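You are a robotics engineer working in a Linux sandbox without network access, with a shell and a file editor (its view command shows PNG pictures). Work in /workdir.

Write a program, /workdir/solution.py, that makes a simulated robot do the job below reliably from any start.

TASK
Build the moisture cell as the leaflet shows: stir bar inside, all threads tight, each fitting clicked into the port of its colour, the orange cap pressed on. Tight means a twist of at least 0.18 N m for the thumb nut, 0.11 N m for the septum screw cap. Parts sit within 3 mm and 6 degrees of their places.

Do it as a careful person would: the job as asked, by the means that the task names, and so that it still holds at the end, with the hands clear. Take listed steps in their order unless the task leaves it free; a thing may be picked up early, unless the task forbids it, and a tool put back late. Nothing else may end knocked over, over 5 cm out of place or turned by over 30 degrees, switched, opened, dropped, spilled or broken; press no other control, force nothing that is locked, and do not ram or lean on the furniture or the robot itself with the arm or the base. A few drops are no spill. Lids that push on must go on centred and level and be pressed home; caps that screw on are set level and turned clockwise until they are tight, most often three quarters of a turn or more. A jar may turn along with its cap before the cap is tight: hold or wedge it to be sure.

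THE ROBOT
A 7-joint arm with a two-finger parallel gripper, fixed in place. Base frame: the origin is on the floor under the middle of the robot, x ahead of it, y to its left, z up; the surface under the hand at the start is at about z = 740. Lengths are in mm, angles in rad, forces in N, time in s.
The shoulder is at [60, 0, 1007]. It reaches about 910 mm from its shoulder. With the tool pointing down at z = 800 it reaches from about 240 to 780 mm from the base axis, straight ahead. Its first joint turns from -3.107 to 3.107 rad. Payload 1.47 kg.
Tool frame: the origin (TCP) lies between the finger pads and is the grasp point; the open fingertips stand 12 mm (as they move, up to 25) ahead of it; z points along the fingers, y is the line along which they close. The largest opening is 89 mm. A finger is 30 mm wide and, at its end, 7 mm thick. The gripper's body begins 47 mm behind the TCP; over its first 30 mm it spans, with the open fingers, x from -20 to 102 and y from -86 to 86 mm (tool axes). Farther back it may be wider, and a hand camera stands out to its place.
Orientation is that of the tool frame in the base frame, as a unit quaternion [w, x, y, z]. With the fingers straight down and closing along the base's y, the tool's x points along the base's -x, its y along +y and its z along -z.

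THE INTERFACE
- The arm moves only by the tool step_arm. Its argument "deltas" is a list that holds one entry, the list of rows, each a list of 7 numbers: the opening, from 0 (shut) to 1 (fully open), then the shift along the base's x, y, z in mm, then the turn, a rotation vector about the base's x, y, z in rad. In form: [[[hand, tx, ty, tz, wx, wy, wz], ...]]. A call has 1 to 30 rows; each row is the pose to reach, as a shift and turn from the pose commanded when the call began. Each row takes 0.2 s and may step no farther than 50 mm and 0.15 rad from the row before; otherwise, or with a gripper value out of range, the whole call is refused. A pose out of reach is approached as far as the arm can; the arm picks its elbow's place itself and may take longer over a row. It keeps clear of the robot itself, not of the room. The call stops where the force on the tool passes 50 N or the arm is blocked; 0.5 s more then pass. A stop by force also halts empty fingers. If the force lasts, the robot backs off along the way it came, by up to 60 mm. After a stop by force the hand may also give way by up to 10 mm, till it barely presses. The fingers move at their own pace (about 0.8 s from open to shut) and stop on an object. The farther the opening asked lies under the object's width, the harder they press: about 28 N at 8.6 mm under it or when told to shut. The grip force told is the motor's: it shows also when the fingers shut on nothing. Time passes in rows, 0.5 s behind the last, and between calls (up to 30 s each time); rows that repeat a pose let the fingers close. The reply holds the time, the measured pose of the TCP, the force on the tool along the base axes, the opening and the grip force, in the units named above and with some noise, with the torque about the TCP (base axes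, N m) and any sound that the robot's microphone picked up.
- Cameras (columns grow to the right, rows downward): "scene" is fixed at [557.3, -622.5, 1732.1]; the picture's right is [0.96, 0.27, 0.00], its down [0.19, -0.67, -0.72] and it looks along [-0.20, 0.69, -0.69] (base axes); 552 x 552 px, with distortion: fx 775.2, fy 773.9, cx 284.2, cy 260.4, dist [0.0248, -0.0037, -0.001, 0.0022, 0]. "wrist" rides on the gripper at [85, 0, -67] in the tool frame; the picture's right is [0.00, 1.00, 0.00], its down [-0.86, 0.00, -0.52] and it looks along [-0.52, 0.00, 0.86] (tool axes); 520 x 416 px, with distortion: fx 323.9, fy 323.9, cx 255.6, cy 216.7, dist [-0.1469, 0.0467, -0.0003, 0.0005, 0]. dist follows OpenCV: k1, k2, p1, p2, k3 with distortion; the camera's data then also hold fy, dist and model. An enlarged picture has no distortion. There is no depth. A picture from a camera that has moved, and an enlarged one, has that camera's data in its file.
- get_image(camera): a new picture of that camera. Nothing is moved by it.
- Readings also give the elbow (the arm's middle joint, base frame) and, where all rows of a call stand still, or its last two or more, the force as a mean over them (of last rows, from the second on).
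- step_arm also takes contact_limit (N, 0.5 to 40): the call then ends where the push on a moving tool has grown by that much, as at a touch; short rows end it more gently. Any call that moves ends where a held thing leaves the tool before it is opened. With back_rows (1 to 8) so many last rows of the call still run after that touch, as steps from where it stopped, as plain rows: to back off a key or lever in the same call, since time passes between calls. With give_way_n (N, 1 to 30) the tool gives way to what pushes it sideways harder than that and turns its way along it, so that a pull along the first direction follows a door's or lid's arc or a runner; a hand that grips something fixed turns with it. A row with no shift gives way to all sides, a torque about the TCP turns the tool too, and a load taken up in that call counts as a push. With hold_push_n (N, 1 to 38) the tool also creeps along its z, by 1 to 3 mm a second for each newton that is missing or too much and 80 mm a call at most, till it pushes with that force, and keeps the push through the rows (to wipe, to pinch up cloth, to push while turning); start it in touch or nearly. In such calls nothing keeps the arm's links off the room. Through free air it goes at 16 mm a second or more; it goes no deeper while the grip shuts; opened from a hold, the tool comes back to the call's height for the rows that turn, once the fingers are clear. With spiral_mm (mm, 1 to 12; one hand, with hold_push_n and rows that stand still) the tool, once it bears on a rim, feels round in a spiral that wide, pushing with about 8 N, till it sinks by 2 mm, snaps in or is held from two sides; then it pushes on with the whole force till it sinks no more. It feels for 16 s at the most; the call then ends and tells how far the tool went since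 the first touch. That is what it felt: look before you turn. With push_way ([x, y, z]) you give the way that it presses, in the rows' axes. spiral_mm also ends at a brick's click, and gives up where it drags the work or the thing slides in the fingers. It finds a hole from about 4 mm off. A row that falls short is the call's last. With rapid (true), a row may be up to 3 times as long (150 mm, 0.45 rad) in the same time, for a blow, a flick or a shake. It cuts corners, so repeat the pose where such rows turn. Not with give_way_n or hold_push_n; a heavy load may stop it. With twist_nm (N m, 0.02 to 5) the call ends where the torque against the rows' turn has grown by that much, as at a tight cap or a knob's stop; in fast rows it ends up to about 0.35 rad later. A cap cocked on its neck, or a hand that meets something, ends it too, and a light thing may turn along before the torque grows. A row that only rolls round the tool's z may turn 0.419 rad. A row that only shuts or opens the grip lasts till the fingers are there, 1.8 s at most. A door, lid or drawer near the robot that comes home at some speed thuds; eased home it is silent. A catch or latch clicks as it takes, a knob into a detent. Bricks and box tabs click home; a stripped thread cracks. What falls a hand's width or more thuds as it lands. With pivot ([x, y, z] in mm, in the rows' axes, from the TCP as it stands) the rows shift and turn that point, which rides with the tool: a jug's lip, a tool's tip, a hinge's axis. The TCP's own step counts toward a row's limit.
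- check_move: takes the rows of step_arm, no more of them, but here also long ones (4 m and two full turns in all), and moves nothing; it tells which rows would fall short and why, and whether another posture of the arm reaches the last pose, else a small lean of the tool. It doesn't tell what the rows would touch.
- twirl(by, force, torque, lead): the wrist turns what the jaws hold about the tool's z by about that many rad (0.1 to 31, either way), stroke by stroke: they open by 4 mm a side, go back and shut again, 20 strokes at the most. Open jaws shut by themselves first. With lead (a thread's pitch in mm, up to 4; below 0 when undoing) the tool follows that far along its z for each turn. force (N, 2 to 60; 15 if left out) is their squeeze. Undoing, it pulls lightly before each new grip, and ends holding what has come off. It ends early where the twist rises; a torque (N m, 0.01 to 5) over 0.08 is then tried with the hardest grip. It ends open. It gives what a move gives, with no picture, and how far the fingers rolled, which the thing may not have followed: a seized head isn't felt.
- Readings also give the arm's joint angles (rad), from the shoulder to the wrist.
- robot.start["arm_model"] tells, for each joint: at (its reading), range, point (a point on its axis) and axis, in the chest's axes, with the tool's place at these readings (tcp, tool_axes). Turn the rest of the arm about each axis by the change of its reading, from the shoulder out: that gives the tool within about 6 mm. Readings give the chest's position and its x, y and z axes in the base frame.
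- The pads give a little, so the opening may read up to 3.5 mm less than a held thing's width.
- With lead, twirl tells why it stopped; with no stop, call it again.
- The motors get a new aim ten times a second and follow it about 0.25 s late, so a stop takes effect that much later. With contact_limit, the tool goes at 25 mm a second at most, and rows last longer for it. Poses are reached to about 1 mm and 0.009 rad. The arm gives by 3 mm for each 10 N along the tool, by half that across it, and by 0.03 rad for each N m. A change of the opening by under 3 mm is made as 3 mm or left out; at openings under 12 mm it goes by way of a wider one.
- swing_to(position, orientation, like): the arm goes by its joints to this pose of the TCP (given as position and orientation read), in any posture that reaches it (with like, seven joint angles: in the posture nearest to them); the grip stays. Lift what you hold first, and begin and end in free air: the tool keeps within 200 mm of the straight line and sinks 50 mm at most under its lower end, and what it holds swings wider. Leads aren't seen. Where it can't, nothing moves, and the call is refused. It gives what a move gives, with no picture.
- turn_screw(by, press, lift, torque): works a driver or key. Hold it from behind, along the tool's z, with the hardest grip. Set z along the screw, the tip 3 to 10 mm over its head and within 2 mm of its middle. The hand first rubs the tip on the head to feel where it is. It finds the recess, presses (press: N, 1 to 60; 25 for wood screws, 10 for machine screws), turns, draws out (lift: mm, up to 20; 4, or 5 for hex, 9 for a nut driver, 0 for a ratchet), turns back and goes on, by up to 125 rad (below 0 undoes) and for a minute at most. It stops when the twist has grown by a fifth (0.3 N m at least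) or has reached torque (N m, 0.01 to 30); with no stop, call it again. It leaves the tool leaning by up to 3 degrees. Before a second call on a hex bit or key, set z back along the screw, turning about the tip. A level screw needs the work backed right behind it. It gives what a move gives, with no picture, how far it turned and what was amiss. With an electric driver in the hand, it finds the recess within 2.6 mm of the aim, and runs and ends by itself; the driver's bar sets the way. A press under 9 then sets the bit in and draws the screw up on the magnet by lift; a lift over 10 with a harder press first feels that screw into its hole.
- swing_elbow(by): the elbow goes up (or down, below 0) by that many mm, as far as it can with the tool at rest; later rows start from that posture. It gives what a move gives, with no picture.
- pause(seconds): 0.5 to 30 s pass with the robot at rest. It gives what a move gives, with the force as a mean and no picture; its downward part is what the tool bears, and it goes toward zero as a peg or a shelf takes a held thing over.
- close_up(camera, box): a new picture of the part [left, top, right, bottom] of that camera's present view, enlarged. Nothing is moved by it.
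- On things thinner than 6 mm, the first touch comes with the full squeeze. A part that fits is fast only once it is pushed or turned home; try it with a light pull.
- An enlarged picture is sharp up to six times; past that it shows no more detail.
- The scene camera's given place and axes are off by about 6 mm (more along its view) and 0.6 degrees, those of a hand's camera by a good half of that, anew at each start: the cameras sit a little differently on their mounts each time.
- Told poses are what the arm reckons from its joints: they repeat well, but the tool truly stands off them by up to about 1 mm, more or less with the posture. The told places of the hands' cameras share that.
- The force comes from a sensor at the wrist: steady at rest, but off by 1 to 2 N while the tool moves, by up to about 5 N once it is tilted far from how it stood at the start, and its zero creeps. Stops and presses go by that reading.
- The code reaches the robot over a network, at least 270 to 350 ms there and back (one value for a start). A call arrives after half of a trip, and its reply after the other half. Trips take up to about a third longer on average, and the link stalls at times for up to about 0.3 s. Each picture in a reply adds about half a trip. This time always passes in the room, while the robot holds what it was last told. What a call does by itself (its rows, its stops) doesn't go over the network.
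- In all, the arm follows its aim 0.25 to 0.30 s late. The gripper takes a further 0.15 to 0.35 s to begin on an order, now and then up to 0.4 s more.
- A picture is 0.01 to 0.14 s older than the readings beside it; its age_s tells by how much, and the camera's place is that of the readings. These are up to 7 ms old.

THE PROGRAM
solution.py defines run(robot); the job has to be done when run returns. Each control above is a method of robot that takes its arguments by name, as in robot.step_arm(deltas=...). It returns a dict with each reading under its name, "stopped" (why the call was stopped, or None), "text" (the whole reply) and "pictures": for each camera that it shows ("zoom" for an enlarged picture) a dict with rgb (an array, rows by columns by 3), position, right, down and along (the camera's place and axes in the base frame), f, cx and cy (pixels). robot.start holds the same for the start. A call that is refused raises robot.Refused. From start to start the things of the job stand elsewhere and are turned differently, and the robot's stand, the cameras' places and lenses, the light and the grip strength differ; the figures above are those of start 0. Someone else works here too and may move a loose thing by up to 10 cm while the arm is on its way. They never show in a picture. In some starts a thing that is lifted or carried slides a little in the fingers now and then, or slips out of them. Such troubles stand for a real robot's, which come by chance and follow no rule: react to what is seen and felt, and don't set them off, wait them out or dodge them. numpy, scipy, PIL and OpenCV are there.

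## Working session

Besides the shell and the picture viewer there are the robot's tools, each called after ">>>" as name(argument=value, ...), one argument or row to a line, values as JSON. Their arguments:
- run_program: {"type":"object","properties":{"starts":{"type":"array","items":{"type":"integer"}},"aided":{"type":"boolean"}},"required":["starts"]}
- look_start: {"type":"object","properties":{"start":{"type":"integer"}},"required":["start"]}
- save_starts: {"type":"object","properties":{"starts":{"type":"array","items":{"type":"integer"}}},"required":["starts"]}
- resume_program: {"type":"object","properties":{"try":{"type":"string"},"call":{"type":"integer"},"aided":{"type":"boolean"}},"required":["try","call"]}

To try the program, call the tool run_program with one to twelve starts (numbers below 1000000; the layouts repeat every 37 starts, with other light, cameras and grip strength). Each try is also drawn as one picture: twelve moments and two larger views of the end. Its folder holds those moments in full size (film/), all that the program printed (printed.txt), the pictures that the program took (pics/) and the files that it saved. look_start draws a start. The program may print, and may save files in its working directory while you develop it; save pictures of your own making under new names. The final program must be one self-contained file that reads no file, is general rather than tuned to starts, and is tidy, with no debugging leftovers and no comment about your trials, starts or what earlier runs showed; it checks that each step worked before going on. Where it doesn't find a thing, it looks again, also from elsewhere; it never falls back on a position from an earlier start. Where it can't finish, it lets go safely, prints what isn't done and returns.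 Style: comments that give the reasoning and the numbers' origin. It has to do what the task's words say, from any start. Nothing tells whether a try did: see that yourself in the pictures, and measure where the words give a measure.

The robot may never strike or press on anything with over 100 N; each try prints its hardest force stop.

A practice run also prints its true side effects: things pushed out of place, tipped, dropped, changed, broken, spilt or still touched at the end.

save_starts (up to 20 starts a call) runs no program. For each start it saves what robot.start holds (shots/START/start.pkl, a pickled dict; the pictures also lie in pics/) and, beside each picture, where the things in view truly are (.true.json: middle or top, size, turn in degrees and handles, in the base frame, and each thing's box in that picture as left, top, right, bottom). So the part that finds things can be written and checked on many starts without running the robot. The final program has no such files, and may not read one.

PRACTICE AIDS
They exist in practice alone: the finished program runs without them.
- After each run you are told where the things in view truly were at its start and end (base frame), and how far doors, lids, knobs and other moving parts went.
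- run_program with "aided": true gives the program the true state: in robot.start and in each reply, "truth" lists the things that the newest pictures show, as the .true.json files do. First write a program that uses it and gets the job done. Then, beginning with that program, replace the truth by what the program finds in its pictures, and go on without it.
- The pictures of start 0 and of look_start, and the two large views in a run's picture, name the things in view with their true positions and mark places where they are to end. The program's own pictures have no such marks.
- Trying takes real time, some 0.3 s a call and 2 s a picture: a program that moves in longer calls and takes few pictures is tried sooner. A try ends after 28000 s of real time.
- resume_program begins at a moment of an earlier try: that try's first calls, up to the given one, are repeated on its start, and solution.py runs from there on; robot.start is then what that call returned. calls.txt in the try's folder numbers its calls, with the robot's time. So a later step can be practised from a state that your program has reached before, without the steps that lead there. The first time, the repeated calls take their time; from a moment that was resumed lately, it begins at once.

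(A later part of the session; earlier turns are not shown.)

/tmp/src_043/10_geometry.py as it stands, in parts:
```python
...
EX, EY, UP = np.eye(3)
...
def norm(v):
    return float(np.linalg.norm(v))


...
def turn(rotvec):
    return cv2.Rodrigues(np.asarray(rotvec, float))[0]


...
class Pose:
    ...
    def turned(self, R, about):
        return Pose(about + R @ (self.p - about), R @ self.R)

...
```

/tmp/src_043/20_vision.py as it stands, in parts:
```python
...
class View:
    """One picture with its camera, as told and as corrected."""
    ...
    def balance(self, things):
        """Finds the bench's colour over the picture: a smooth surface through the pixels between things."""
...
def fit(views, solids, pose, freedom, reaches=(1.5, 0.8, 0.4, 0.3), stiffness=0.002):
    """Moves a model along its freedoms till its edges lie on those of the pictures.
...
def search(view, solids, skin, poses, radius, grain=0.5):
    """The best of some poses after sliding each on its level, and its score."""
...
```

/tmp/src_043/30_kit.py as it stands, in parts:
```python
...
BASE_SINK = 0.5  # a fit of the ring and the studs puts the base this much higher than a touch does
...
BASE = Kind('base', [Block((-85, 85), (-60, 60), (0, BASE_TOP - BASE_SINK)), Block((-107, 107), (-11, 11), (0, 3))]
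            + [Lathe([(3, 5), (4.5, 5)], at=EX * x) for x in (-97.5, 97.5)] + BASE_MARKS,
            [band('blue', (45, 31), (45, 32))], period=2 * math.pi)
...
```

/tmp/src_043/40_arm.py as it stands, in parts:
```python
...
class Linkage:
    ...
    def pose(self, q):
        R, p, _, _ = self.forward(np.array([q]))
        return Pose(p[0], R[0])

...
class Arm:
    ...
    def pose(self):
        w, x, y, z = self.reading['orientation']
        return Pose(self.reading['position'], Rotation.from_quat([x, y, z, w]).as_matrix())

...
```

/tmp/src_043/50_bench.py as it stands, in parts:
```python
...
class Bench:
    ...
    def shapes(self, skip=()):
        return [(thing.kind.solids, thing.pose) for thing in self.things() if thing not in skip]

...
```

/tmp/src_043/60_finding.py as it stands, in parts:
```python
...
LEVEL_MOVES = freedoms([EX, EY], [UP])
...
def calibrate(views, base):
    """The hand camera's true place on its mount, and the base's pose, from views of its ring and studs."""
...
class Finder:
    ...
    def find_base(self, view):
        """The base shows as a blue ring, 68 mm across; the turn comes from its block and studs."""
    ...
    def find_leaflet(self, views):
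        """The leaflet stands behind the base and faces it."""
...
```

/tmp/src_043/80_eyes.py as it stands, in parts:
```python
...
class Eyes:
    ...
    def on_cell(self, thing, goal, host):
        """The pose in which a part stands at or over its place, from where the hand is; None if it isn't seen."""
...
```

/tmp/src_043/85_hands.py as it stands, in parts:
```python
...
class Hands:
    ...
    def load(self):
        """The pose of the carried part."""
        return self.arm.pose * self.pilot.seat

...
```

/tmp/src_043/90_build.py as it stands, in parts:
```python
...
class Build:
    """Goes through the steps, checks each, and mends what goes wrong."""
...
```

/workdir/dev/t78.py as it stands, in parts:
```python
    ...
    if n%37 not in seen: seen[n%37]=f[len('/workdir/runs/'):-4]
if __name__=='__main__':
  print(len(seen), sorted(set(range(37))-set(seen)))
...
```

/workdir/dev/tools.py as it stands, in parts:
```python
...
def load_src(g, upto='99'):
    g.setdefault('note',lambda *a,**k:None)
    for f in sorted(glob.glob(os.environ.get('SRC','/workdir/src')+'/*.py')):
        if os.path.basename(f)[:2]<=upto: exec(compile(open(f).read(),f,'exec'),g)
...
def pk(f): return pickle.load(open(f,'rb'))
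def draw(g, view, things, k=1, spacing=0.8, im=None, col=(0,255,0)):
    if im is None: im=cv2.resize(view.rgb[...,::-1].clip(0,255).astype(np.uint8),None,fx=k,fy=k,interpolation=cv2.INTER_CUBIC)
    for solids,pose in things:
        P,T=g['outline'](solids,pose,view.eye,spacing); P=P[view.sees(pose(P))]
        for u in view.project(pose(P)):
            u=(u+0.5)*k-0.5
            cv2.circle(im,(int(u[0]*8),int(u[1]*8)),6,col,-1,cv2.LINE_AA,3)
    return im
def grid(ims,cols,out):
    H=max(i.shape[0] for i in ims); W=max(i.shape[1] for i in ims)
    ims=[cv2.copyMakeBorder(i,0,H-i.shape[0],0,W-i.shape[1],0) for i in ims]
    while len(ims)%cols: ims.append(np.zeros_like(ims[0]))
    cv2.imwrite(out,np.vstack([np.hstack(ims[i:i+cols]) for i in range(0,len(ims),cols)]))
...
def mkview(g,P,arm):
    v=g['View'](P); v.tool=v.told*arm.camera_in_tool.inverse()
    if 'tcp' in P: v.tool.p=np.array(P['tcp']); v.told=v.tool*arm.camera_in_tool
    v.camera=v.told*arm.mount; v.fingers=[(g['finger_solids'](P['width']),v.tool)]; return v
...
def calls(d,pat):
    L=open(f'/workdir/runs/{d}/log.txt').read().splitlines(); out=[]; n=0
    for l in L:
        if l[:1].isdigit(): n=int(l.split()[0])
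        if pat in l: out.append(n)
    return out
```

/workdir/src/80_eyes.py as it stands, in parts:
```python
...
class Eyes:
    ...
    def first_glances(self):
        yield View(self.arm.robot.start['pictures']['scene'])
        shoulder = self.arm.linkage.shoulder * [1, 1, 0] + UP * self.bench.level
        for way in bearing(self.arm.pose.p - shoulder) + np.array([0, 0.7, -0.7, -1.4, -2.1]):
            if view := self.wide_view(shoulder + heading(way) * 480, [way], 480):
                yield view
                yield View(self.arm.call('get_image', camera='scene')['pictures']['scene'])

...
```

```bash
cd /workdir; cat dev/pp.py; grep -n close_up runs/043_start336/calls.txt | awk -F'[: ]' '$2>270 && $2<400 {printf "%s(%s) ", $2,$3}'; ls runs/043_start336/pics | head -4; ls runs/043_start336/pics | wc -l
```

```text
import sys
from tools import *
d=sys.argv[1]; ims=[]
for n in sys.argv[2].split(','):
    f=glob.glob(f'/workdir/runs/{d}/pics/{int(n):03d}_*.png')[0]; im=cv2.imread(f); cv2.putText(im,n,(4,16),0,0.55,(0,0,255),2); ims.append(im)
grid(ims,min(3,len(ims)),sys.argv[3] if len(sys.argv)>3 else '/workdir/v/a.png')
279(839.0) 282(844.1) 287(850.9) 292(857.5) 304(966.2) 310(979.0) 315(986.2) 323(1001.2) 341(1039.2) 359(1074.4) 361(1077.9) 364(1084.9) 368(1098.4) 373(1105.0) 378(1112.0) 392(1149.3) 394(1153.0) 397(1160.1) 000_scene.json
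000_scene.png
000_wrist.json
000_wrist.png
418
```

View /workdir/runs/043_start336/film.png

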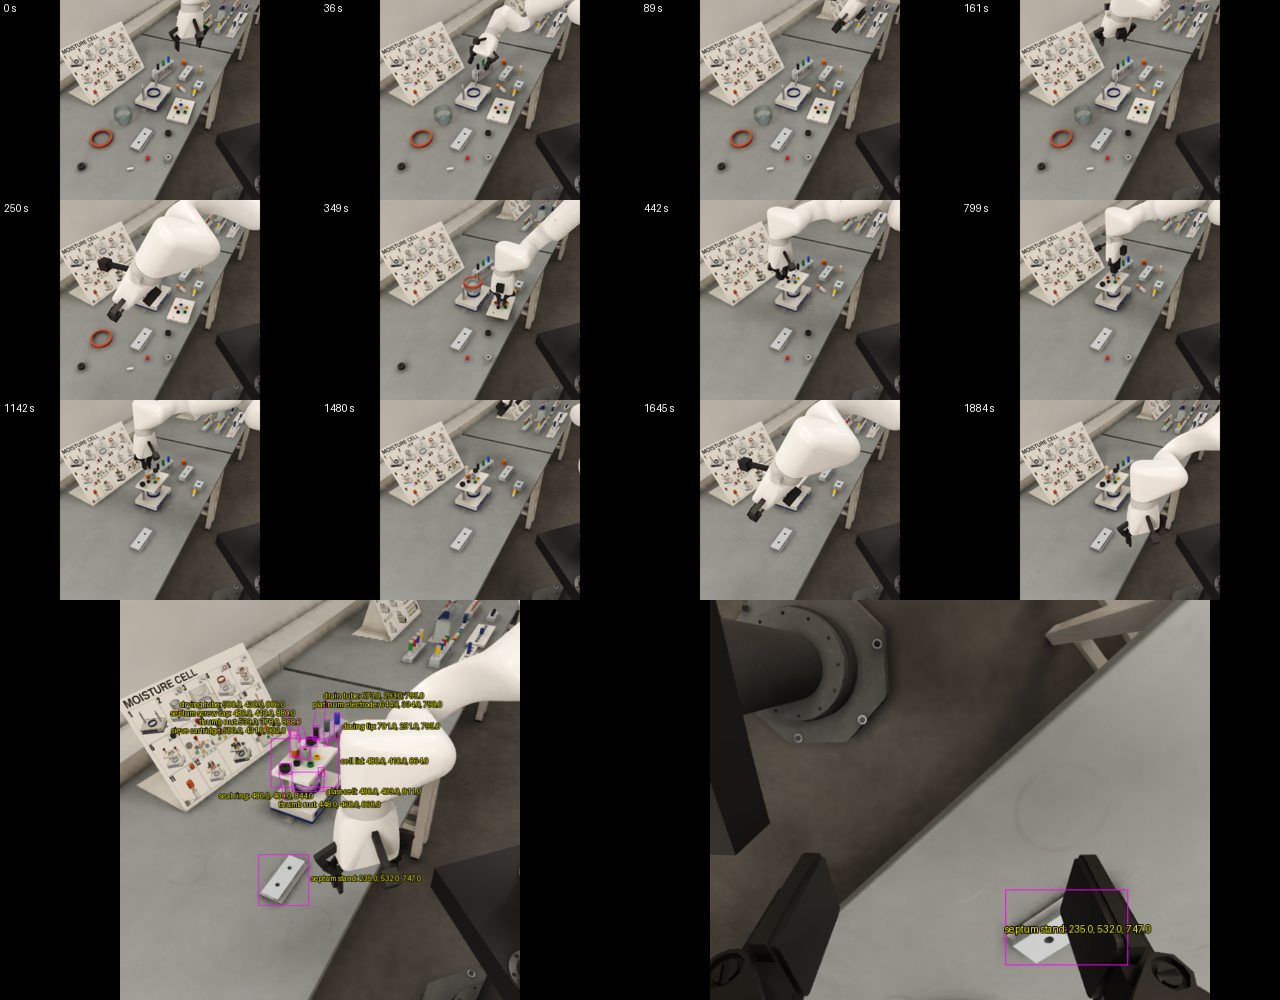

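```bash
cd /workdir; awk '$1>=392 && $1<=450 {printf "%s:%s ", $1,substr($4,1,5)}' runs/043_start336/calls.txt; echo; ls runs/043_start336/pics/*.png | awk -F/ '{print $NF}' | awk -F_ '$1>390 && $1<460' | tr '\n' ' '
```

```text
392:close 393:swing 394:close 395:swing 396:swing 397:close 398:step_ 399:swing 400:close 401:step_ 402:swing 403:get_i 404:step_ 405:swing 406:close 407:swing 408:close 409:swing 410:step_ 411:close 412:step_ 413:step_ 414:swing 415:swing 416:get_i 417:step_ 418:swing 419:get_i 420:step_ 421:swing 422:get_i 423:step_ 424:swing 425:get_i 426:step_ 427:swing 428:get_i 429:step_ 430:swing 431:swing 432:close 433:swing 434:close 435:swing 436:close 437:step_ 438:swing 439:get_i 440:step_ 441:swing 442:step_ 443:get_i 444:step_ 445:swing 446:get_i 447:step_ 448:swing 449:get_i 450:step_ 
391_wrist.png 394_wrist.png 397_wrist.png 400_wrist.png 403_zoom.png 406_zoom.png 409_zoom.png 413_zoom.png 418_zoom.png 423_zoom.png 438_zoom.png 440_zoom.png 443_zoom.png 446_zoom.png 449_wrist.png 452_zoom.png 454_zoom.png 457_zoom.png 
```

```bash
cd /workdir/dev; cat > pc.py <<'E'
# pictures of a tidy run by call number
import sys
from tools import *
def table(d):
    L=[l.split() for l in open(f'/workdir/runs/{d}/calls.txt')]
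    C=[int(l[0]) for l in L if l[3] in('close_up','get_image')]
    F=[f for f in sorted(glob.glob(f'/workdir/runs/{d}/pics/*.png')) if '/000_' not in f]
    assert len(C)==len(F),(len(C),len(F))
    return dict(zip(C,F))
if __name__=='__main__':
    T=table(sys.argv[1]); ims=[]
    for n in sys.argv[2].split(','):
        im=cv2.imread(T[int(n)]); cv2.putText(im,n,(4,16),0,0.55,(0,0,255),2); ims.append(im)
    grid(ims,min(3,len(ims)),'/workdir/v/a.png')
E
python pc.py 043_start336 378,392,394,397,400,406; awk '$1>=355 && $1<=395 {printf "%s:%s ", $1,substr($4,1,5)}' ../runs/043_start336/calls.txt
```

```text
355:swing 356:get_i 357:step_ 358:swing 359:close 360:swing 361:close 362:swing 363:swing 364:close 365:step_ 366:swing 367:swing 368:close 369:step_ 370:step_ 371:step_ 372:step_ 373:close 374:step_ 375:swing 376:swing 377:step_ 378:close 379:step_ 380:step_ 381:step_ 382:step_ 383:step_ 384:step_ 385:step_ 386:step_ 387:step_ 388:step_ 389:step_ 390:step_ 391:step_ 392:close 393:swing 394:close 395:swing 
```

View /workdir/v/a.png

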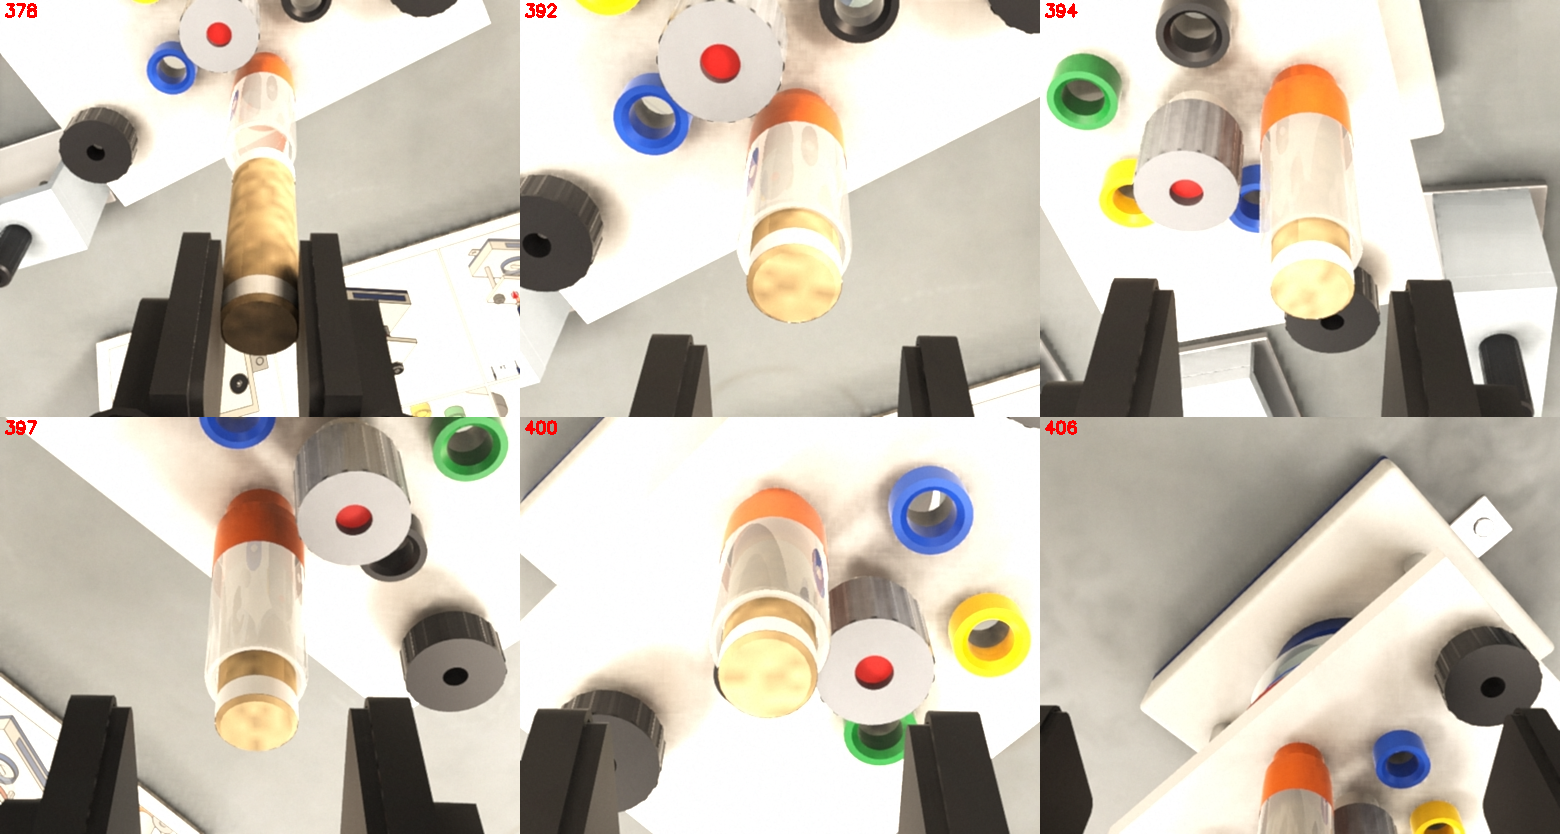

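>>> save_starts(
  starts=[336],
)

```text
shots/336: start.pkl, pics/000_scene.true.json, pics/000_wrist.true.json
```

```bash
cd /workdir; cat runs/043_start336/pics/403_zoom.json; echo; cat runs/043_start336/pics/391_wrist.json; echo; sed -n 1,135p src/20_vision.py
```

```text
{"position": [711.8, 88.6, 964.1], "right": [0.0025, -1.0, -0.0034], "down": [-0.902, -0.0038, 0.4316], "along": [-0.4316, 0.002, -0.902], "f": 729.0, "cx": 259.2, "cy": 207.8, "age_s": 0.098}
{"position": [260.8, 481.0, 1189.0], "right": [0.7096, -0.7046, -0.0074], "down": [-0.7046, -0.7096, 0.0032], "along": [-0.0075, 0.003, -1.0], "f": 323.9, "cx": 255.6, "cy": 216.7, "fy": 323.9, "dist": [-0.1469, 0.0467, -0.0003, 0.0005, 0], "model": "radial", "age_s": 0.099}


# ---------------------------------------------------------------- pictures and model fitting

# Hue (degrees), saturation and brightness of the kit's colours, with the bench taken as neutral and 1.
ANY = (-999, 999)
SHADES = {'red': ((-12, 12), (0.4, 1), (0.4, 9)), 'brick': ((0, 18), (0.4, 1), (0.4, 9)),
          'orange': ((13, 34), (0.5, 1), (0.5, 9)), 'tan': ((22, 44), (0.18, 0.72), (0.45, 9)),
          'yellow': ((42, 62), (0.55, 1), (0.5, 9)), 'green': ((110, 155), (0.35, 1), (0.25, 9)),
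          'blue': ((205, 245), (0.4, 1), (0.25, 9)), 'black': (ANY, (0, 0.4), (0, 0.78)),
          'grey': (ANY, (0, 0.16), (0.45, 1.7)), 'light': (ANY, (0, 0.16), (0.9, 9)),
          'pale': (ANY, (0, 0.16), (1.15, 9)), 'white': (ANY, (0, 0.16), (1.3, 9)),
          'dim': (ANY, (0, 0.3), (0.3, 1.15)), 'dark': (ANY, (0, 0.4), (0, 0.9))}


class View:
    """One picture with its camera, as told and as corrected."""

    def __init__(self, picture):
        self.rgb = np.asarray(picture['rgb'], np.float32)
        self.size = np.array(self.rgb.shape[1::-1])
        self.focal = np.array([picture['f'], picture.get('fy', picture['f'])])
        self.centre = np.array([picture['cx'], picture['cy']])
        self.lens = np.array(picture.get('dist', np.zeros(5)), float)
        axes = np.column_stack([picture['right'], picture['down'], picture['along']])
        self.told = Pose(picture['position'], Rotation.from_matrix(axes).as_matrix())
        self.camera = self.told
        self.tool = None
        self.fingers = []  # the robot's own fingers and
        self.screens = []  # whatever else may stand in the way, each as (solids, pose)
        self.bench_colour = np.median(self.rgb.reshape(-1, 3), axis=0)
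        self.maps = {}
        self.explained = None  # a mask of the edges that belong to known things

    @property
    def eye(self):
        return self.camera.p

    def project(self, points, camera=None):
        q = (camera or self.camera).local(points)
        depth = np.maximum(q[..., 2], 1e-3)
        x, y = np.clip(q[..., 0] / depth, -1.6, 1.6), np.clip(q[..., 1] / depth, -1.6, 1.6)
        k1, k2, p1, p2, k3 = self.lens
        r2 = x * x + y * y
        radial = 1 + r2 * (k1 + r2 * (k2 + r2 * k3))
        bent = np.stack([x * radial + 2 * p1 * x * y + p2 * (r2 + 2 * x * x),
                         y * radial + p1 * (r2 + 2 * y * y) + 2 * p2 * x * y], -1)
        return bent * self.focal + self.centre

    def at_height(self, pixel, z):
        """Where the ray through a pixel meets the level z."""
        K = np.array([[self.focal[0], 0, self.centre[0]], [0, self.focal[1], self.centre[1]], [0, 0, 1]])
        x, y = cv2.undistortPoints(np.array([[pixel]], float), K, self.lens)[0, 0]
        ray = self.camera.R @ [x, y, 1]
        return self.eye + ray * (z - self.eye[2]) / ray[2]

    def scale(self, point):
        """Pixels per mm at a point."""
        return self.focal[0] / max(self.camera.local(point)[2], 1.0)

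    def shows(self, pixels, border=2):
        return ((pixels >= border) & (pixels < self.size - 1 - border)).all(-1)

    def sees(self, points, border=2):
        """Which points are in the picture with nothing in their way."""
        seen = self.shows(self.project(points), border)
        for solids, pose in self.fingers + self.screens:
            if seen.any():
                seen[seen] = ~hidden(pose.local(points[seen]), pose.local(self.eye), solids)
        return seen

    def covered(self, things, margin=0.0):
        """A mask of the pixels that things, as (solids, pose), take up with a margin in mm."""
        mask = np.zeros(self.rgb.shape[:2], np.uint8)
        for solids, pose in things:
            for solid in solids:
                points = pose(solid.edges(pose.local(self.eye), 8)[0])
                points = points[self.camera.local(points)[:, 2] > 15]
                if len(points) > 2:
                    rim = cv2.convexHull(np.round(self.project(points)).astype(np.int32))
                    cv2.fillConvexPoly(mask, rim, 1)
                    cv2.polylines(mask, [rim], True, 1, 1 + min(60, round(2 * margin * self.scale(points.mean(0)))))
        return mask > 0

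    def balance(self, things):
        """Finds the bench's colour over the picture: a smooth surface through the pixels between things."""
        free = ~self.covered(self.fingers + things, 4)[::6, ::6]
        if free.mean() < 0.05:
            return
        v, u = np.mgrid[-1:1:self.size[1] * 1j, -1:1:self.size[0] * 1j]
        terms = np.stack([np.ones_like(u), u, v, u * u, u * v, v * v], -1)
        known, seen = terms[::6, ::6][free], np.log(cv2.blur(self.rgb, (5, 5))[::6, ::6][free] + 1)
        miss = seen - np.median(seen, axis=0)
        for tolerance in (0.2, 0.12, 0.08):
            weighted = known.T / (1 + (miss ** 2).mean(1) / tolerance ** 2) ** 2
            surface = np.linalg.solve(weighted @ known + np.diag([0, 1, 1, 3, 3, 3]), weighted @ seen)
            miss = seen - known @ surface
        self.bench_colour = np.exp(terms @ surface)
        self.maps.clear()

    def discount(self, things):
        """Blanks the fingers and the edges of known things, so that no other model is matched to them."""
        self.explained = self.covered(self.fingers, 1).astype(np.uint8)
        for solids, pose in things:
            if self.camera.local(pose.p)[2] > 50:
                points, tangents = outline(solids, pose, self.eye, 4)
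                dashes = np.round(self.project(pose(points[:, None] + tangents[:, None] * [[-2.5], [2.5]])))
                cv2.polylines(self.explained, dashes.astype(np.int32), False, 1, round(1 + 2 * self.scale(pose.p)))
        self.maps = {key: image for key, image in self.maps.items() if key[0] != 'slopes'}

    def shrunk(self, image, shrink):
        return cv2.resize(image, None, fx=1 / shrink, fy=1 / shrink, interpolation=cv2.INTER_AREA)

    def hsv(self, shrink):
        if ('hsv', shrink) not in self.maps:
            ratio = self.shrunk((self.rgb / self.bench_colour).astype(np.float32), shrink)
            hsv = cv2.cvtColor(cv2.GaussianBlur(ratio, (0, 0), 0.6), cv2.COLOR_RGB2HSV)
            hsv[..., 0] -= 360 * (hsv[..., 0] > 300)
            self.maps['hsv', shrink] = hsv
        return self.maps['hsv', shrink]

    def shade(self, colour, shrink=1):
        """How well (0 to 1) each pixel has a colour."""
        if (colour, shrink) not in self.maps:
            (low, high), hsv = np.transpose(SHADES[colour]), self.hsv(shrink)
            outside = np.maximum(low - hsv, hsv - high) / [6, 0.12, 0.2]
            self.maps[colour, shrink] = np.clip(1 - outside, 0, 1).prod(-1).astype(np.float32)
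        return self.maps[colour, shrink]

    def slopes(self, shrink):
        """For eight directions, how clearly (0 to 1) an edge with that normal passes each pixel."""
        if ('slopes', shrink) not in self.maps:
            smooth = cv2.GaussianBlur(toned(self.shrunk(self.rgb, shrink)), (0, 0), 0.9)
            gx, gy = (cv2.Sobel(smooth, cv2.CV_32F, dx, 1 - dx) / 3 for dx in (1, 0))
            raw = [np.sqrt(((gx * math.cos(a) + gy * math.sin(a)) ** 2).mean(-1))
```

```bash
cd /workdir/dev; cat > re_.py <<'E'
# rebuild a state from the pictures of a tidy run
from tools import *
from pc import table
N=[]
def note(*a,show=None): N.append((a,show))
load_src(globals())
def picture(f):
    P=json.load(open(f[:-4]+'.json')); P['rgb']=cv2.imread(f)[...,::-1].copy(); return P
def tview(arm,f,width):
    P=picture(f); P['width']=width; return mkview(globals(),P,arm)
def rebuild(d,start):
    class R: pass
    R.start=pk(f'/workdir/shots/{start}/start.pkl'); B=Build(R); arm,b,E=B.arm,B.bench,B.eyes
    T=table(d); F=[T[k] for k in sorted(T)]
    k=next(i for i,f in enumerate(F) if 'zoom' in f); wide=[tview(arm,f,89) for f in F[:k] if 'wrist' in f][-4:]
    close=[tview(arm,f,89) for f in itertools.takewhile(lambda f:'zoom' in f,F[k:k+5])]
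    base=E.finder.find_base(View(R.start['pictures']['scene']))
    nearest=min(wide,key=lambda v:norm(v.eye-base.p)); guesses=[base.turned(turn(UP*y),base.p) for y in(-.04,0,.04)]
    base=fit([nearest],BASE.solids,search(nearest,BASE.solids,None,guesses,35)[0],LEVEL_MOVES,(4,2))[0]
    arm.mount,b.base.pose,ag=calibrate(wide+close,base); b.level=b.base.pose.p[2]-BASE_SINK; E.finder.find_leaflet(wide)
    for v in wide: v.balance(b.shapes())
    E.bench_colour=np.median([np.median(v.bench_colour.reshape(-1,3),axis=0) for v in wide],axis=0)
    print('agreement',ag,b.base.pose.p,E.bench_colour)
    return B,T,wide
def serve(B,f,width):
    def look(points=None,border=0): return tview(B.arm,f,width)
    B.arm.look=look
E
cat > t82.py <<'E'
from re_ import *
B,T,wide=rebuild('043_start336',336)
for s in B.to_do[:10]: s.thing.pose=s.goal
st=B.to_do[9]; ims=[]
for n in (392,394,397):
    serve(B,T[n],26); N.clear(); p=B.eyes.on_cell(st.thing,st.goal,st.host)
    for a,show in N: print(n,a)
    v,so,po=N[-1][1]; im=draw(globals(),v,[(so,po)]); ims.append(im)
    v,so,po=N[0][1]; v.screens=[]; ims.append(draw(globals(),v,[(so,po)],col=(255,0,0)))
grid(ims[::2]+ims[1::2],3,'/workdir/v/a.png')
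E
python t82.py
```

```text
agreement 0.7831845235643298 [479.77 409.45 740.41] [216.39 210.51 196.8 ]
392 ('sight', 'drying tube', array([0.33, 1.62, 0.01]), 0.4883274435997009)
392 ('on cell', 'sieve cartridge', array([-0.01,  0.05,  1.57]), array([0.2 , 0.21, 0.08, 0.05, 0.04]))
394 ('sight', 'drying tube', array([ 0.53,  1.52, -0.02]), 0.497181236743927)
394 ('on cell', 'sieve cartridge', array([0.  , 0.  , 4.98]), array([0.01, 0.  , 0.01, 0.  , 0.  ]))
397 ('sight', 'drying tube', array([ 0.42,  2.51, -0.01]), 0.4831971228122711)
397 ('on cell', 'sieve cartridge', array([0.05, 0.  , 3.75]), array([0.2 , 0.48, 0.11, 0.08, 0.06]))
```

View /workdir/v/a.png

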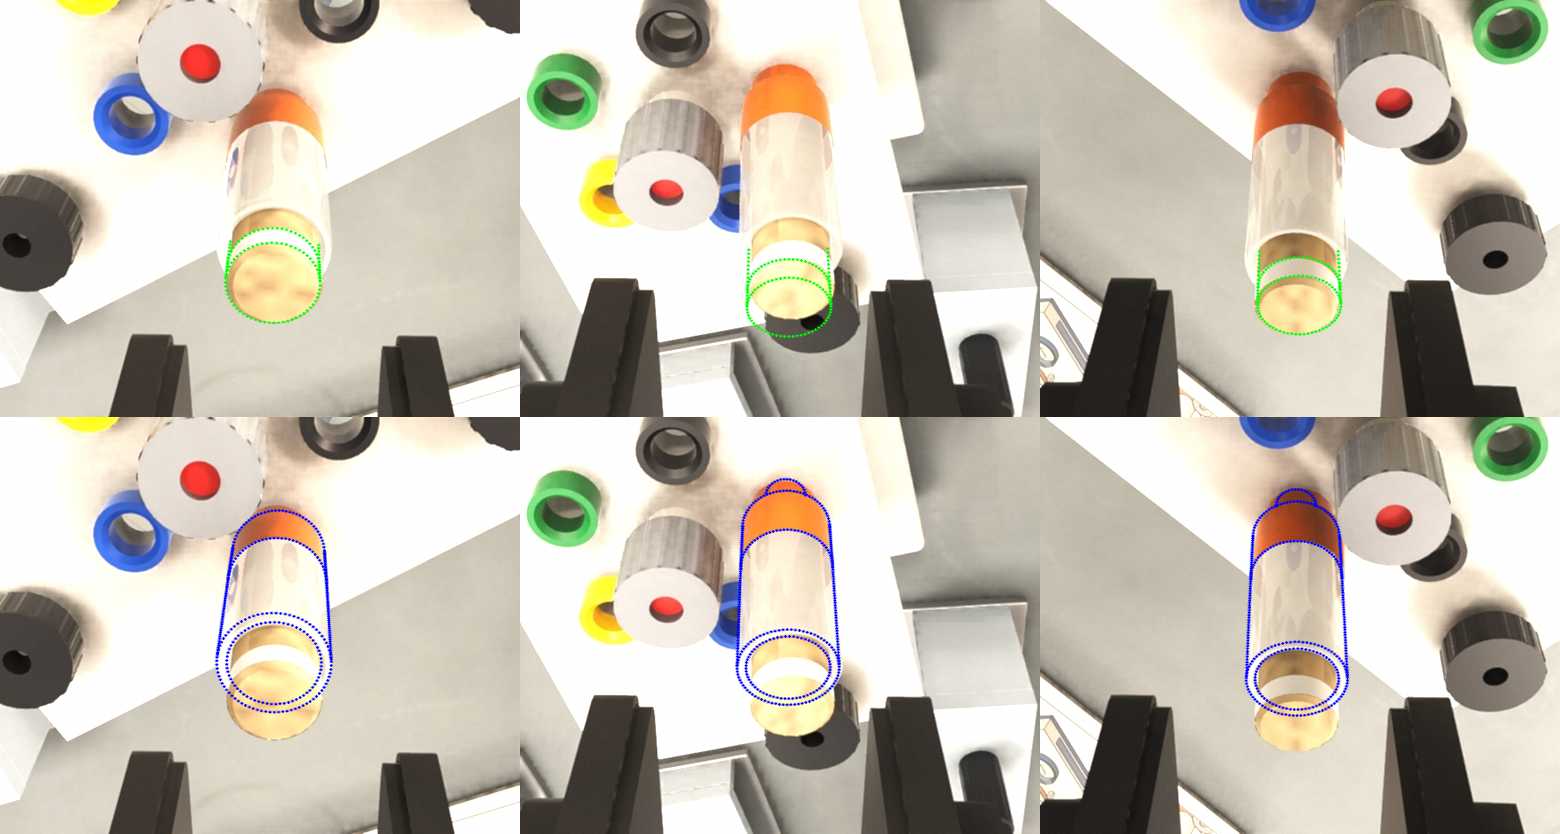

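```bash
cd /workdir; cmp solution.py /tmp/solution_043.py && echo same; wc -l src/* solution.py; cat src/80_eyes*
```

```text
same
   232 src/10_geometry.py
   305 src/20_vision.py
   149 src/30_kit.py
   276 src/40_arm.py
   195 src/50_bench.py
   253 src/60_finding.py
   326 src/70_grasps.py
   276 src/80_eyes.py
   256 src/85_hands.py
   333 src/90_build.py
  2582 solution.py
  5183 total


# ---------------------------------------------------------------- looking

SHIFTS = freedoms(np.eye(3))
LEVEL_SHIFTS = freedoms([EX, EY])


class Eyes:
    """Takes the hand camera round, and keeps the bench's record true."""

    def __init__(self, pilot):
        self.pilot, self.arm, self.bench = pilot, pilot.arm, pilot.bench
        self.finder = Finder(self.bench)
        self.bench_colour = None
        self.lost = {}  # for each part whose place is unknown or in doubt, the point where it was last

    def wide_view(self, point, yaws, distance=450):
        """The bench round a point, with wide open fingers; None if no such view is in reach."""
        self.pilot.set_jaws(FULL_OPEN)
        # With a pitch of 0.54 the camera looks straight down.
        poses = [self.arm.viewpoint(point, distance, yaw, pitch) for yaw in yaws for pitch in (0.54, 0.35, 0.7, 0.15)]
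        return self.arm.look() if self.pilot.go_to_any(poses) else None

    def wide_views(self, stations, aside=0.0):
        """Views of places given in the base's frame, taken from the nearer end of the row on."""
        base = self.bench.base.pose
        points = [base([x, y, 0]) for x, y in stations]
        if norm(points[-1] - self.arm.pose.p) < norm(points[0] - self.arm.pose.p):
            points.reverse()
        views = [self.wide_view(point, [base.yaw + math.pi / 2 + aside]) for point in points]
        return [view for view in views if view]

    def first_glances(self):
        yield View(self.arm.robot.start['pictures']['scene'])
        shoulder = self.arm.linkage.shoulder * [1, 1, 0] + UP * self.bench.level
        for way in bearing(self.arm.pose.p - shoulder) + np.array([0, 0.7, -0.7, -1.4, -2.1]):
            if view := self.wide_view(shoulder + heading(way) * 480, [way], 480):
                yield view
                yield View(self.arm.call('get_image', camera='scene')['pictures']['scene'])

    def get_bearings(self):
        """Finds the base and the leaflet, calibrates the hand camera on the base, and finds all else."""
        arm, bench = self.arm, self.bench
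        bench.base.pose = next(filter(None, map(self.finder.find_base, self.first_glances())), None)
        if bench.base.pose is None:
            raise Trouble('the base was not found')
        # The fingers hide all but the middle 240 mm of the near side, so the stations are 220 apart.
        views = self.wide_views([(x, -35) for x in (-330, -110, 110, 330)])
        if len(views) < 2:
            raise Trouble('the bench could not be surveyed')
        base = bench.base.pose
        nearest = min(views, key=lambda view: norm(view.eye - base.p))
        guesses = [base.turned(turn(UP * yaw), base.p) for yaw in (-0.04, 0, 0.04)]
        base = fit([nearest], BASE.solids, search(nearest, BASE.solids, None, guesses, 35)[0], LEVEL_MOVES, (4, 2))[0]
        bench.base.pose = base
        self.finder.find_leaflet(views)
        arm.mount, bench.base.pose, agreement = calibrate(views + self.views_round_base(), base)
        if agreement < 0.5:
            raise Trouble('the hand camera could not be calibrated')
        bench.level = bench.base.pose.p[2] - BASE_SINK
        self.finder.find_leaflet(views)
        for view in views:
            view.balance(bench.shapes())
        self.bench_colour = np.median([np.median(view.bench_colour.reshape(-1, 3), axis=0) for view in views], axis=0)
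        self.finder.find_area(views)
        things = bench.parts[:10] + bench.stands + bench.parts[10:]
        self.identify(things, views, 1)
        rounds = self.rounds(views)
        while not all(thing.pose for thing in things) and (views := next(rounds, None)):
            self.identify(things, views)

    def views_round_base(self):
        """Close views of the base's ring and studs from all sides, upright and leaning."""
        arm, base = self.arm, self.bench.base.pose
        marks = base(np.vstack([solid.corners() for solid in BASE_MARKS]))
        outward = bearing(base.p - arm.linkage.shoulder)
        return [arm.look(marks, 15) for aside, pitch in ((-2.4, 0.1), (-1.4, 0.8), (0, 0.1), (1.4, 0.8), (2.4, 0.1))
                if self.pilot.go_to_any([arm.viewpoint(base([0, 10, 75]), distance, outward + aside, pitch)
                                         for distance in (215, 250, 290)])]

    def identify(self, things, views, ways=4):
        """Looks in some views for those of the things that are missing, resting in up to so many ways."""
        for thing in things:
            if thing.pose is None:
                self.finder.find(thing, views, thing.kind.rests[:max(ways, 2 * (thing.kind is SIEVE))])

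    def rounds(self, views=(), point=None):
        """Gives sets of wide views: one round a point, if there is one, then rows over the bench from other sides."""
        if point is not None:
            point = point * [1, 1, 0] + UP * self.bench.level
            outward = bearing(point - self.arm.linkage.shoulder)
            if view := self.wide_view(point, outward + np.array([0, 0.8, -0.8]), 380):
                view.balance(self.bench.shapes())
                yield [view]
        for stations, aside in (([(x, -110) for x in (-400, -200, 0, 200, 400)], 0.0),
                                ([(x, 110) for x in (-330, -110, 110, 330)], 0.5),
                                ([(x, 0) for x in (-420, -210, 0, 210, 420)], -0.7)):
            fresh = self.wide_views(stations, aside)
            for view in fresh:
                view.balance(self.bench.shapes())
            views = [*views[-4:], *fresh]
            yield views

    def make_sure_of(self, thing):
        if thing.pose is None or thing in self.lost:
            self.find_again(thing)

    def find_again(self, thing):
        """Looks for a part that isn't where it was: first round that place, then all over the bench.

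        One that has fallen, or seems to be just where it was missed, may lean on something and is studied."""
        fell, likely, studied = thing in self.lost, None, []
        point, thing.pose = thing.middle if thing.pose else self.lost.get(thing), None
        if (lift := self.bench.level + 150 - self.arm.pose.p[2]) > 0:
            self.arm.shift(UP * lift)  # well over the part, wherever it now is
        for views in self.rounds(point=point):
            hunch = self.finder.find(thing, views, thing.kind.rests)
            if thing.pose and not fell and (point is None or norm((thing.middle - point)[:2]) > 12):
                break
            likely, thing.pose = likely or thing.pose, None
            for place, radius in ((hunch and hunch(thing.kind.middle), 35), (point, 70)):
                if thing.pose is None and place is not None and not any(
                        norm((place - other)[:2]) + radius < wide + 20 for other, wide in studied):
                    studied.append((place, radius))
                    self.study(thing, place, radius)
            if thing.pose:
                break
        thing.pose = thing.pose or likely
        if thing.pose is None:
            raise Trouble(f'the {thing.kind.name} was not found')
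        self.lost.pop(thing, None)

    def study(self, thing, point, radius):
        """Looks from three sides for a part that has fallen within a radius of a point."""
        self.pilot.set_jaws(FULL_OPEN)
        point, reach, views = np.array([*point[:2], self.bench.level + 15]), radius + thing.kind.size, []
        for _ in self.stations(point + [heading(spin) * radius / 2 for spin in SPINS[::2]], 170 + reach, (), 0.1):
            views.append(self.close_up(point[None], reach, ()))
            views[-1].balance(self.bench.shapes())
        if len(views) > 1:
            self.finder.find_fallen(thing, views, point, radius)
        for other in self.bench.parts if thing.pose else ():
            if (other is not thing and other.pose and self.bench.clearance(other.kind, other.pose) < 1
                    and norm(other.middle - thing.middle) < other.kind.size + thing.kind.size + 20):
                self.finder.recheck(other, views)

    def covered(self, tool, points, skip):
        """The share of some points that things hide from the camera while the tool is at a pose."""
        eye = self.arm.camera_at(tool).p
        return np.mean(np.any([hidden(place.local(points), place.local(eye), solids)
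                               for solids, place in self.bench.shapes(skip)], axis=0))

    def stations(self, points, distance, skip, pitch=-0.15, used=()):
        """Goes to see some points from three sides, less the directions that are used up; the clearest views first.

        Far out, or beside the leaflet, the views have to differ in pitch instead."""
        arm, used = self.arm, list(used)
        ranked = [(self.covered(tool, points, skip) + abs(extra), tool) for extra in (0, -0.5, 0.5)
                  for yaw in SPINS[::2] for tool in [arm.viewpoint(points.mean(0), distance, yaw, pitch + extra)]]
        poses = [tool for _, tool in sorted(ranked, key=lambda pair: pair[0])]
        while len(used) < 3:
            poses = [tool for tool in poses if all(angle_between(arm.camera_at(tool).axis, way) > 0.45 for way in used)]
            if not poses or not self.pilot.go_to_any(poses):
                return
            used.append(arm.camera_at(arm.pose).axis)
            yield

    def close_up(self, points, border, skip):
        """An enlarged picture of some points, with all things but those to skip as screens."""
        view = self.arm.look(points, border)
        view.bench_colour = self.bench_colour
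        middle = np.mean(points, axis=0)
        view.screens = self.bench.screens(view.eye, middle, np.linalg.norm(points - middle, axis=1).max(), skip)
        return view

    def inspect(self, thing):
        """Measures a loose part from close by; gives its pose, or None if it isn't within 12 mm."""
        kind, pose = thing.kind, thing.pose
        view = self.close_up(pose(husk(kind)), 18, (thing,))
        view.balance(self.bench.shapes())
        turns = leans(pose) or kind.period

        def measured(guess):
            guesses = [guess.turned(turn(UP * yaw), guess(kind.middle))
                       for yaw in (np.linspace(-0.24, 0.24, 9) if turns else [0])]
            found, _ = search(view, kind.solids, kind.skin, guesses, 12, 0.35)
            found, share = fit([view], kind.solids, found, LEVEL_MOVES if turns else LEVEL_SHIFTS)
            return share, evidence([view], kind.solids, kind.skin, found, 0.8), found

        share, score, found = measured(pose)
        if leans(pose) or kind is RING:
            # From afar the ring looks much the same either side up, and a lying part end for end, with its
            # thick stretch where it is.
            other = measured(pose * Pose(2 * kind.middle, turn(EX * math.pi)) if kind is RING
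                             else pose.turned(turn(UP * math.pi), pose(UP * np.mean(kind.grip[1:]))))
            note('flipped', kind.name, share, score, other[:2])
            if other[0] + other[1] > share + score + 0.25:
                share, score, found = other
        note('inspect', kind.name, found.p - pose.p, share, score, show=(view, kind.solids, found))
        return found if score > 0.5 or (score > 0.2 and share > 0.36) else None

    def sight(self, host, view):
        """How far from its recorded place a fixed thing appears: the arm's own error differs from posture
        to posture, by about 0.5 mm. Nought if the picture doesn't tell."""
        solids = BASE_MARKS if host.kind is BASE else host.kind.solids
        found, _ = search(view, solids, None, [host.pose], 2.0, 0.3)
        found, share = fit([view], solids, found, SHIFTS, (1.0, 0.6, 0.4, 0.3), (1, 1, 10))
        drift = (found.p - host.pose.p) * [1, 1, 0]
        note('sight', host.kind.name, found.p - host.pose.p, share, show=(view, solids, found))
        return drift if share > 0.45 and norm(drift) < 2.5 else np.zeros(3)

    def in_hand(self, view):
        """The carried part's pose in tool axes as a picture shows it, and how well its edges fit.

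        The pads keep it in their middle plane, so it can slide and swing in that but hardly otherwise."""
        kind, tool = self.pilot.carried.kind, view.tool
        x, y, z = tool.R.T
        pose, moves = tool * self.pilot.seat, freedoms([x, y, z], [x, y, z])
        firm = 0.3 if kind in (LID, RING) else 20
        stiffness, fits = (0.3, 1, 0.3, firm, 0.3, firm), []
        # Parts slide down; the soft ring may also creep up between the pads.
        for slide, swing in itertools.product((0, 3, 7, -3, -7) if kind is RING else (0, 3, 7), (0, 0.1, -0.1)):
            guess = pose.turned(turn(y * swing), tool(UP * 15)).shifted(-UP * slide)
            found, share = fit([view], kind.solids, guess, moves, (2, 1.2, 0.7, 0.4, 0.3), stiffness)
            fits.append((share - 0.008 * abs(slide) - 0.2 * abs(swing), found))
        share, pose = max(fits, key=lambda pair: pair[0])
        note('in hand', (tool.inverse() * pose).p - self.pilot.seat.p,
             rotvec_of((tool.inverse() * pose).R @ self.pilot.seat.R.T), share, show=(view, kind.solids, pose))
        return tool.inverse() * pose, share

    def stations_round(self, thing, pose):
        """Goes to look at a part on the cell from three sides, beginning where it is if the view is good."""
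        arm, middle = self.arm, pose(thing.kind.middle)
        camera, used = arm.camera_at(arm.pose), []
        ray = middle - camera.p
        if arm.pose.axis[2] < -0.85 and norm(ray) < 260 and angle_between(camera.axis, ray) < 0.5:
            used.append(unit(ray))
            yield
        yield from self.stations(pose(husk(thing.kind)), 215, (thing,), used=used)

    def on_cell(self, thing, goal, host):
        """The pose in which a part stands at or over its place, from where the hand is; None if it isn't seen."""
        kind = thing.kind
        view = self.close_up(goal(husk(kind)), 20, (thing, host))
        view.screens.append((kind.solids, goal))
        goal = goal.shifted(self.sight(host, view))
        view.screens = self.bench.screens(view.eye, goal(kind.middle), kind.size + 15, (thing,))
        # One picture hardly tells height from distance, but the small parts have next to no sideways play.
        sideways = 1 if kind in (GLASS, RING, LID) else 30
        poses = [fit([view], kind.solids, goal.shifted(UP * height), SHIFTS, (1.5, 0.8, 0.4, 0.3),
                     (sideways, sideways, 0.01))[0] for height in (0, 3, 6, 9, 13)]
        # Through the screw cap's hole the septum shows.
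        skin = [np.char.replace(kind.skin[0], 'black', 'red'), kind.skin[1]] if kind is SCREW_CAP else kind.skin
        # Much of a part is hidden once it is built in, so what is in sight has to do.
        scores = [score * min(1, share / 0.2)
                  for _, score, share in (sweep(view, kind.solids, skin, pose, 0.4, 0.2) for pose in poses)]
        pose = poses[int(np.argmax(scores))]
        note('on cell', kind.name, pose.p - goal.p, np.array(scores), show=(view, kind.solids, pose))
        return pose if max(scores) > 0.2 else None

    def bar_in_glass(self, glass):
        """Looks straight down into the glass; gives the pose of the stir bar on its floor, or None."""
        arm, floor = self.arm, glass.pose(UP * (GLASS_FLOOR + BAR.radius))
        for yaw in arm.pose.yaw + np.array([0, 1.6, -1.6]):
            if self.pilot.go_to_any([arm.viewpoint(floor, 250, yaw + aside, 0.54) for aside in (0, 0.5, -0.5, 1, -1)]):
                view = self.close_up(floor[None], 32, (glass,))
                view.screens = []
                lying = Pose(-EX * BAR.middle[2], turn(EY * math.pi / 2))
                pose, _ = search(view, BAR.solids, None, [upright(floor, spin) * lying for spin in SPINS[:12]], 18)
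                pose, share = fit([view], BAR.solids, pose, LEVEL_MOVES)
                note('bar', pose(BAR.middle) - floor, share, evidence([view], BAR.solids, None, pose, 0.4),
                     show=(view, BAR.solids, pose))
                if share > 0.5:
                    return pose
        return None
```

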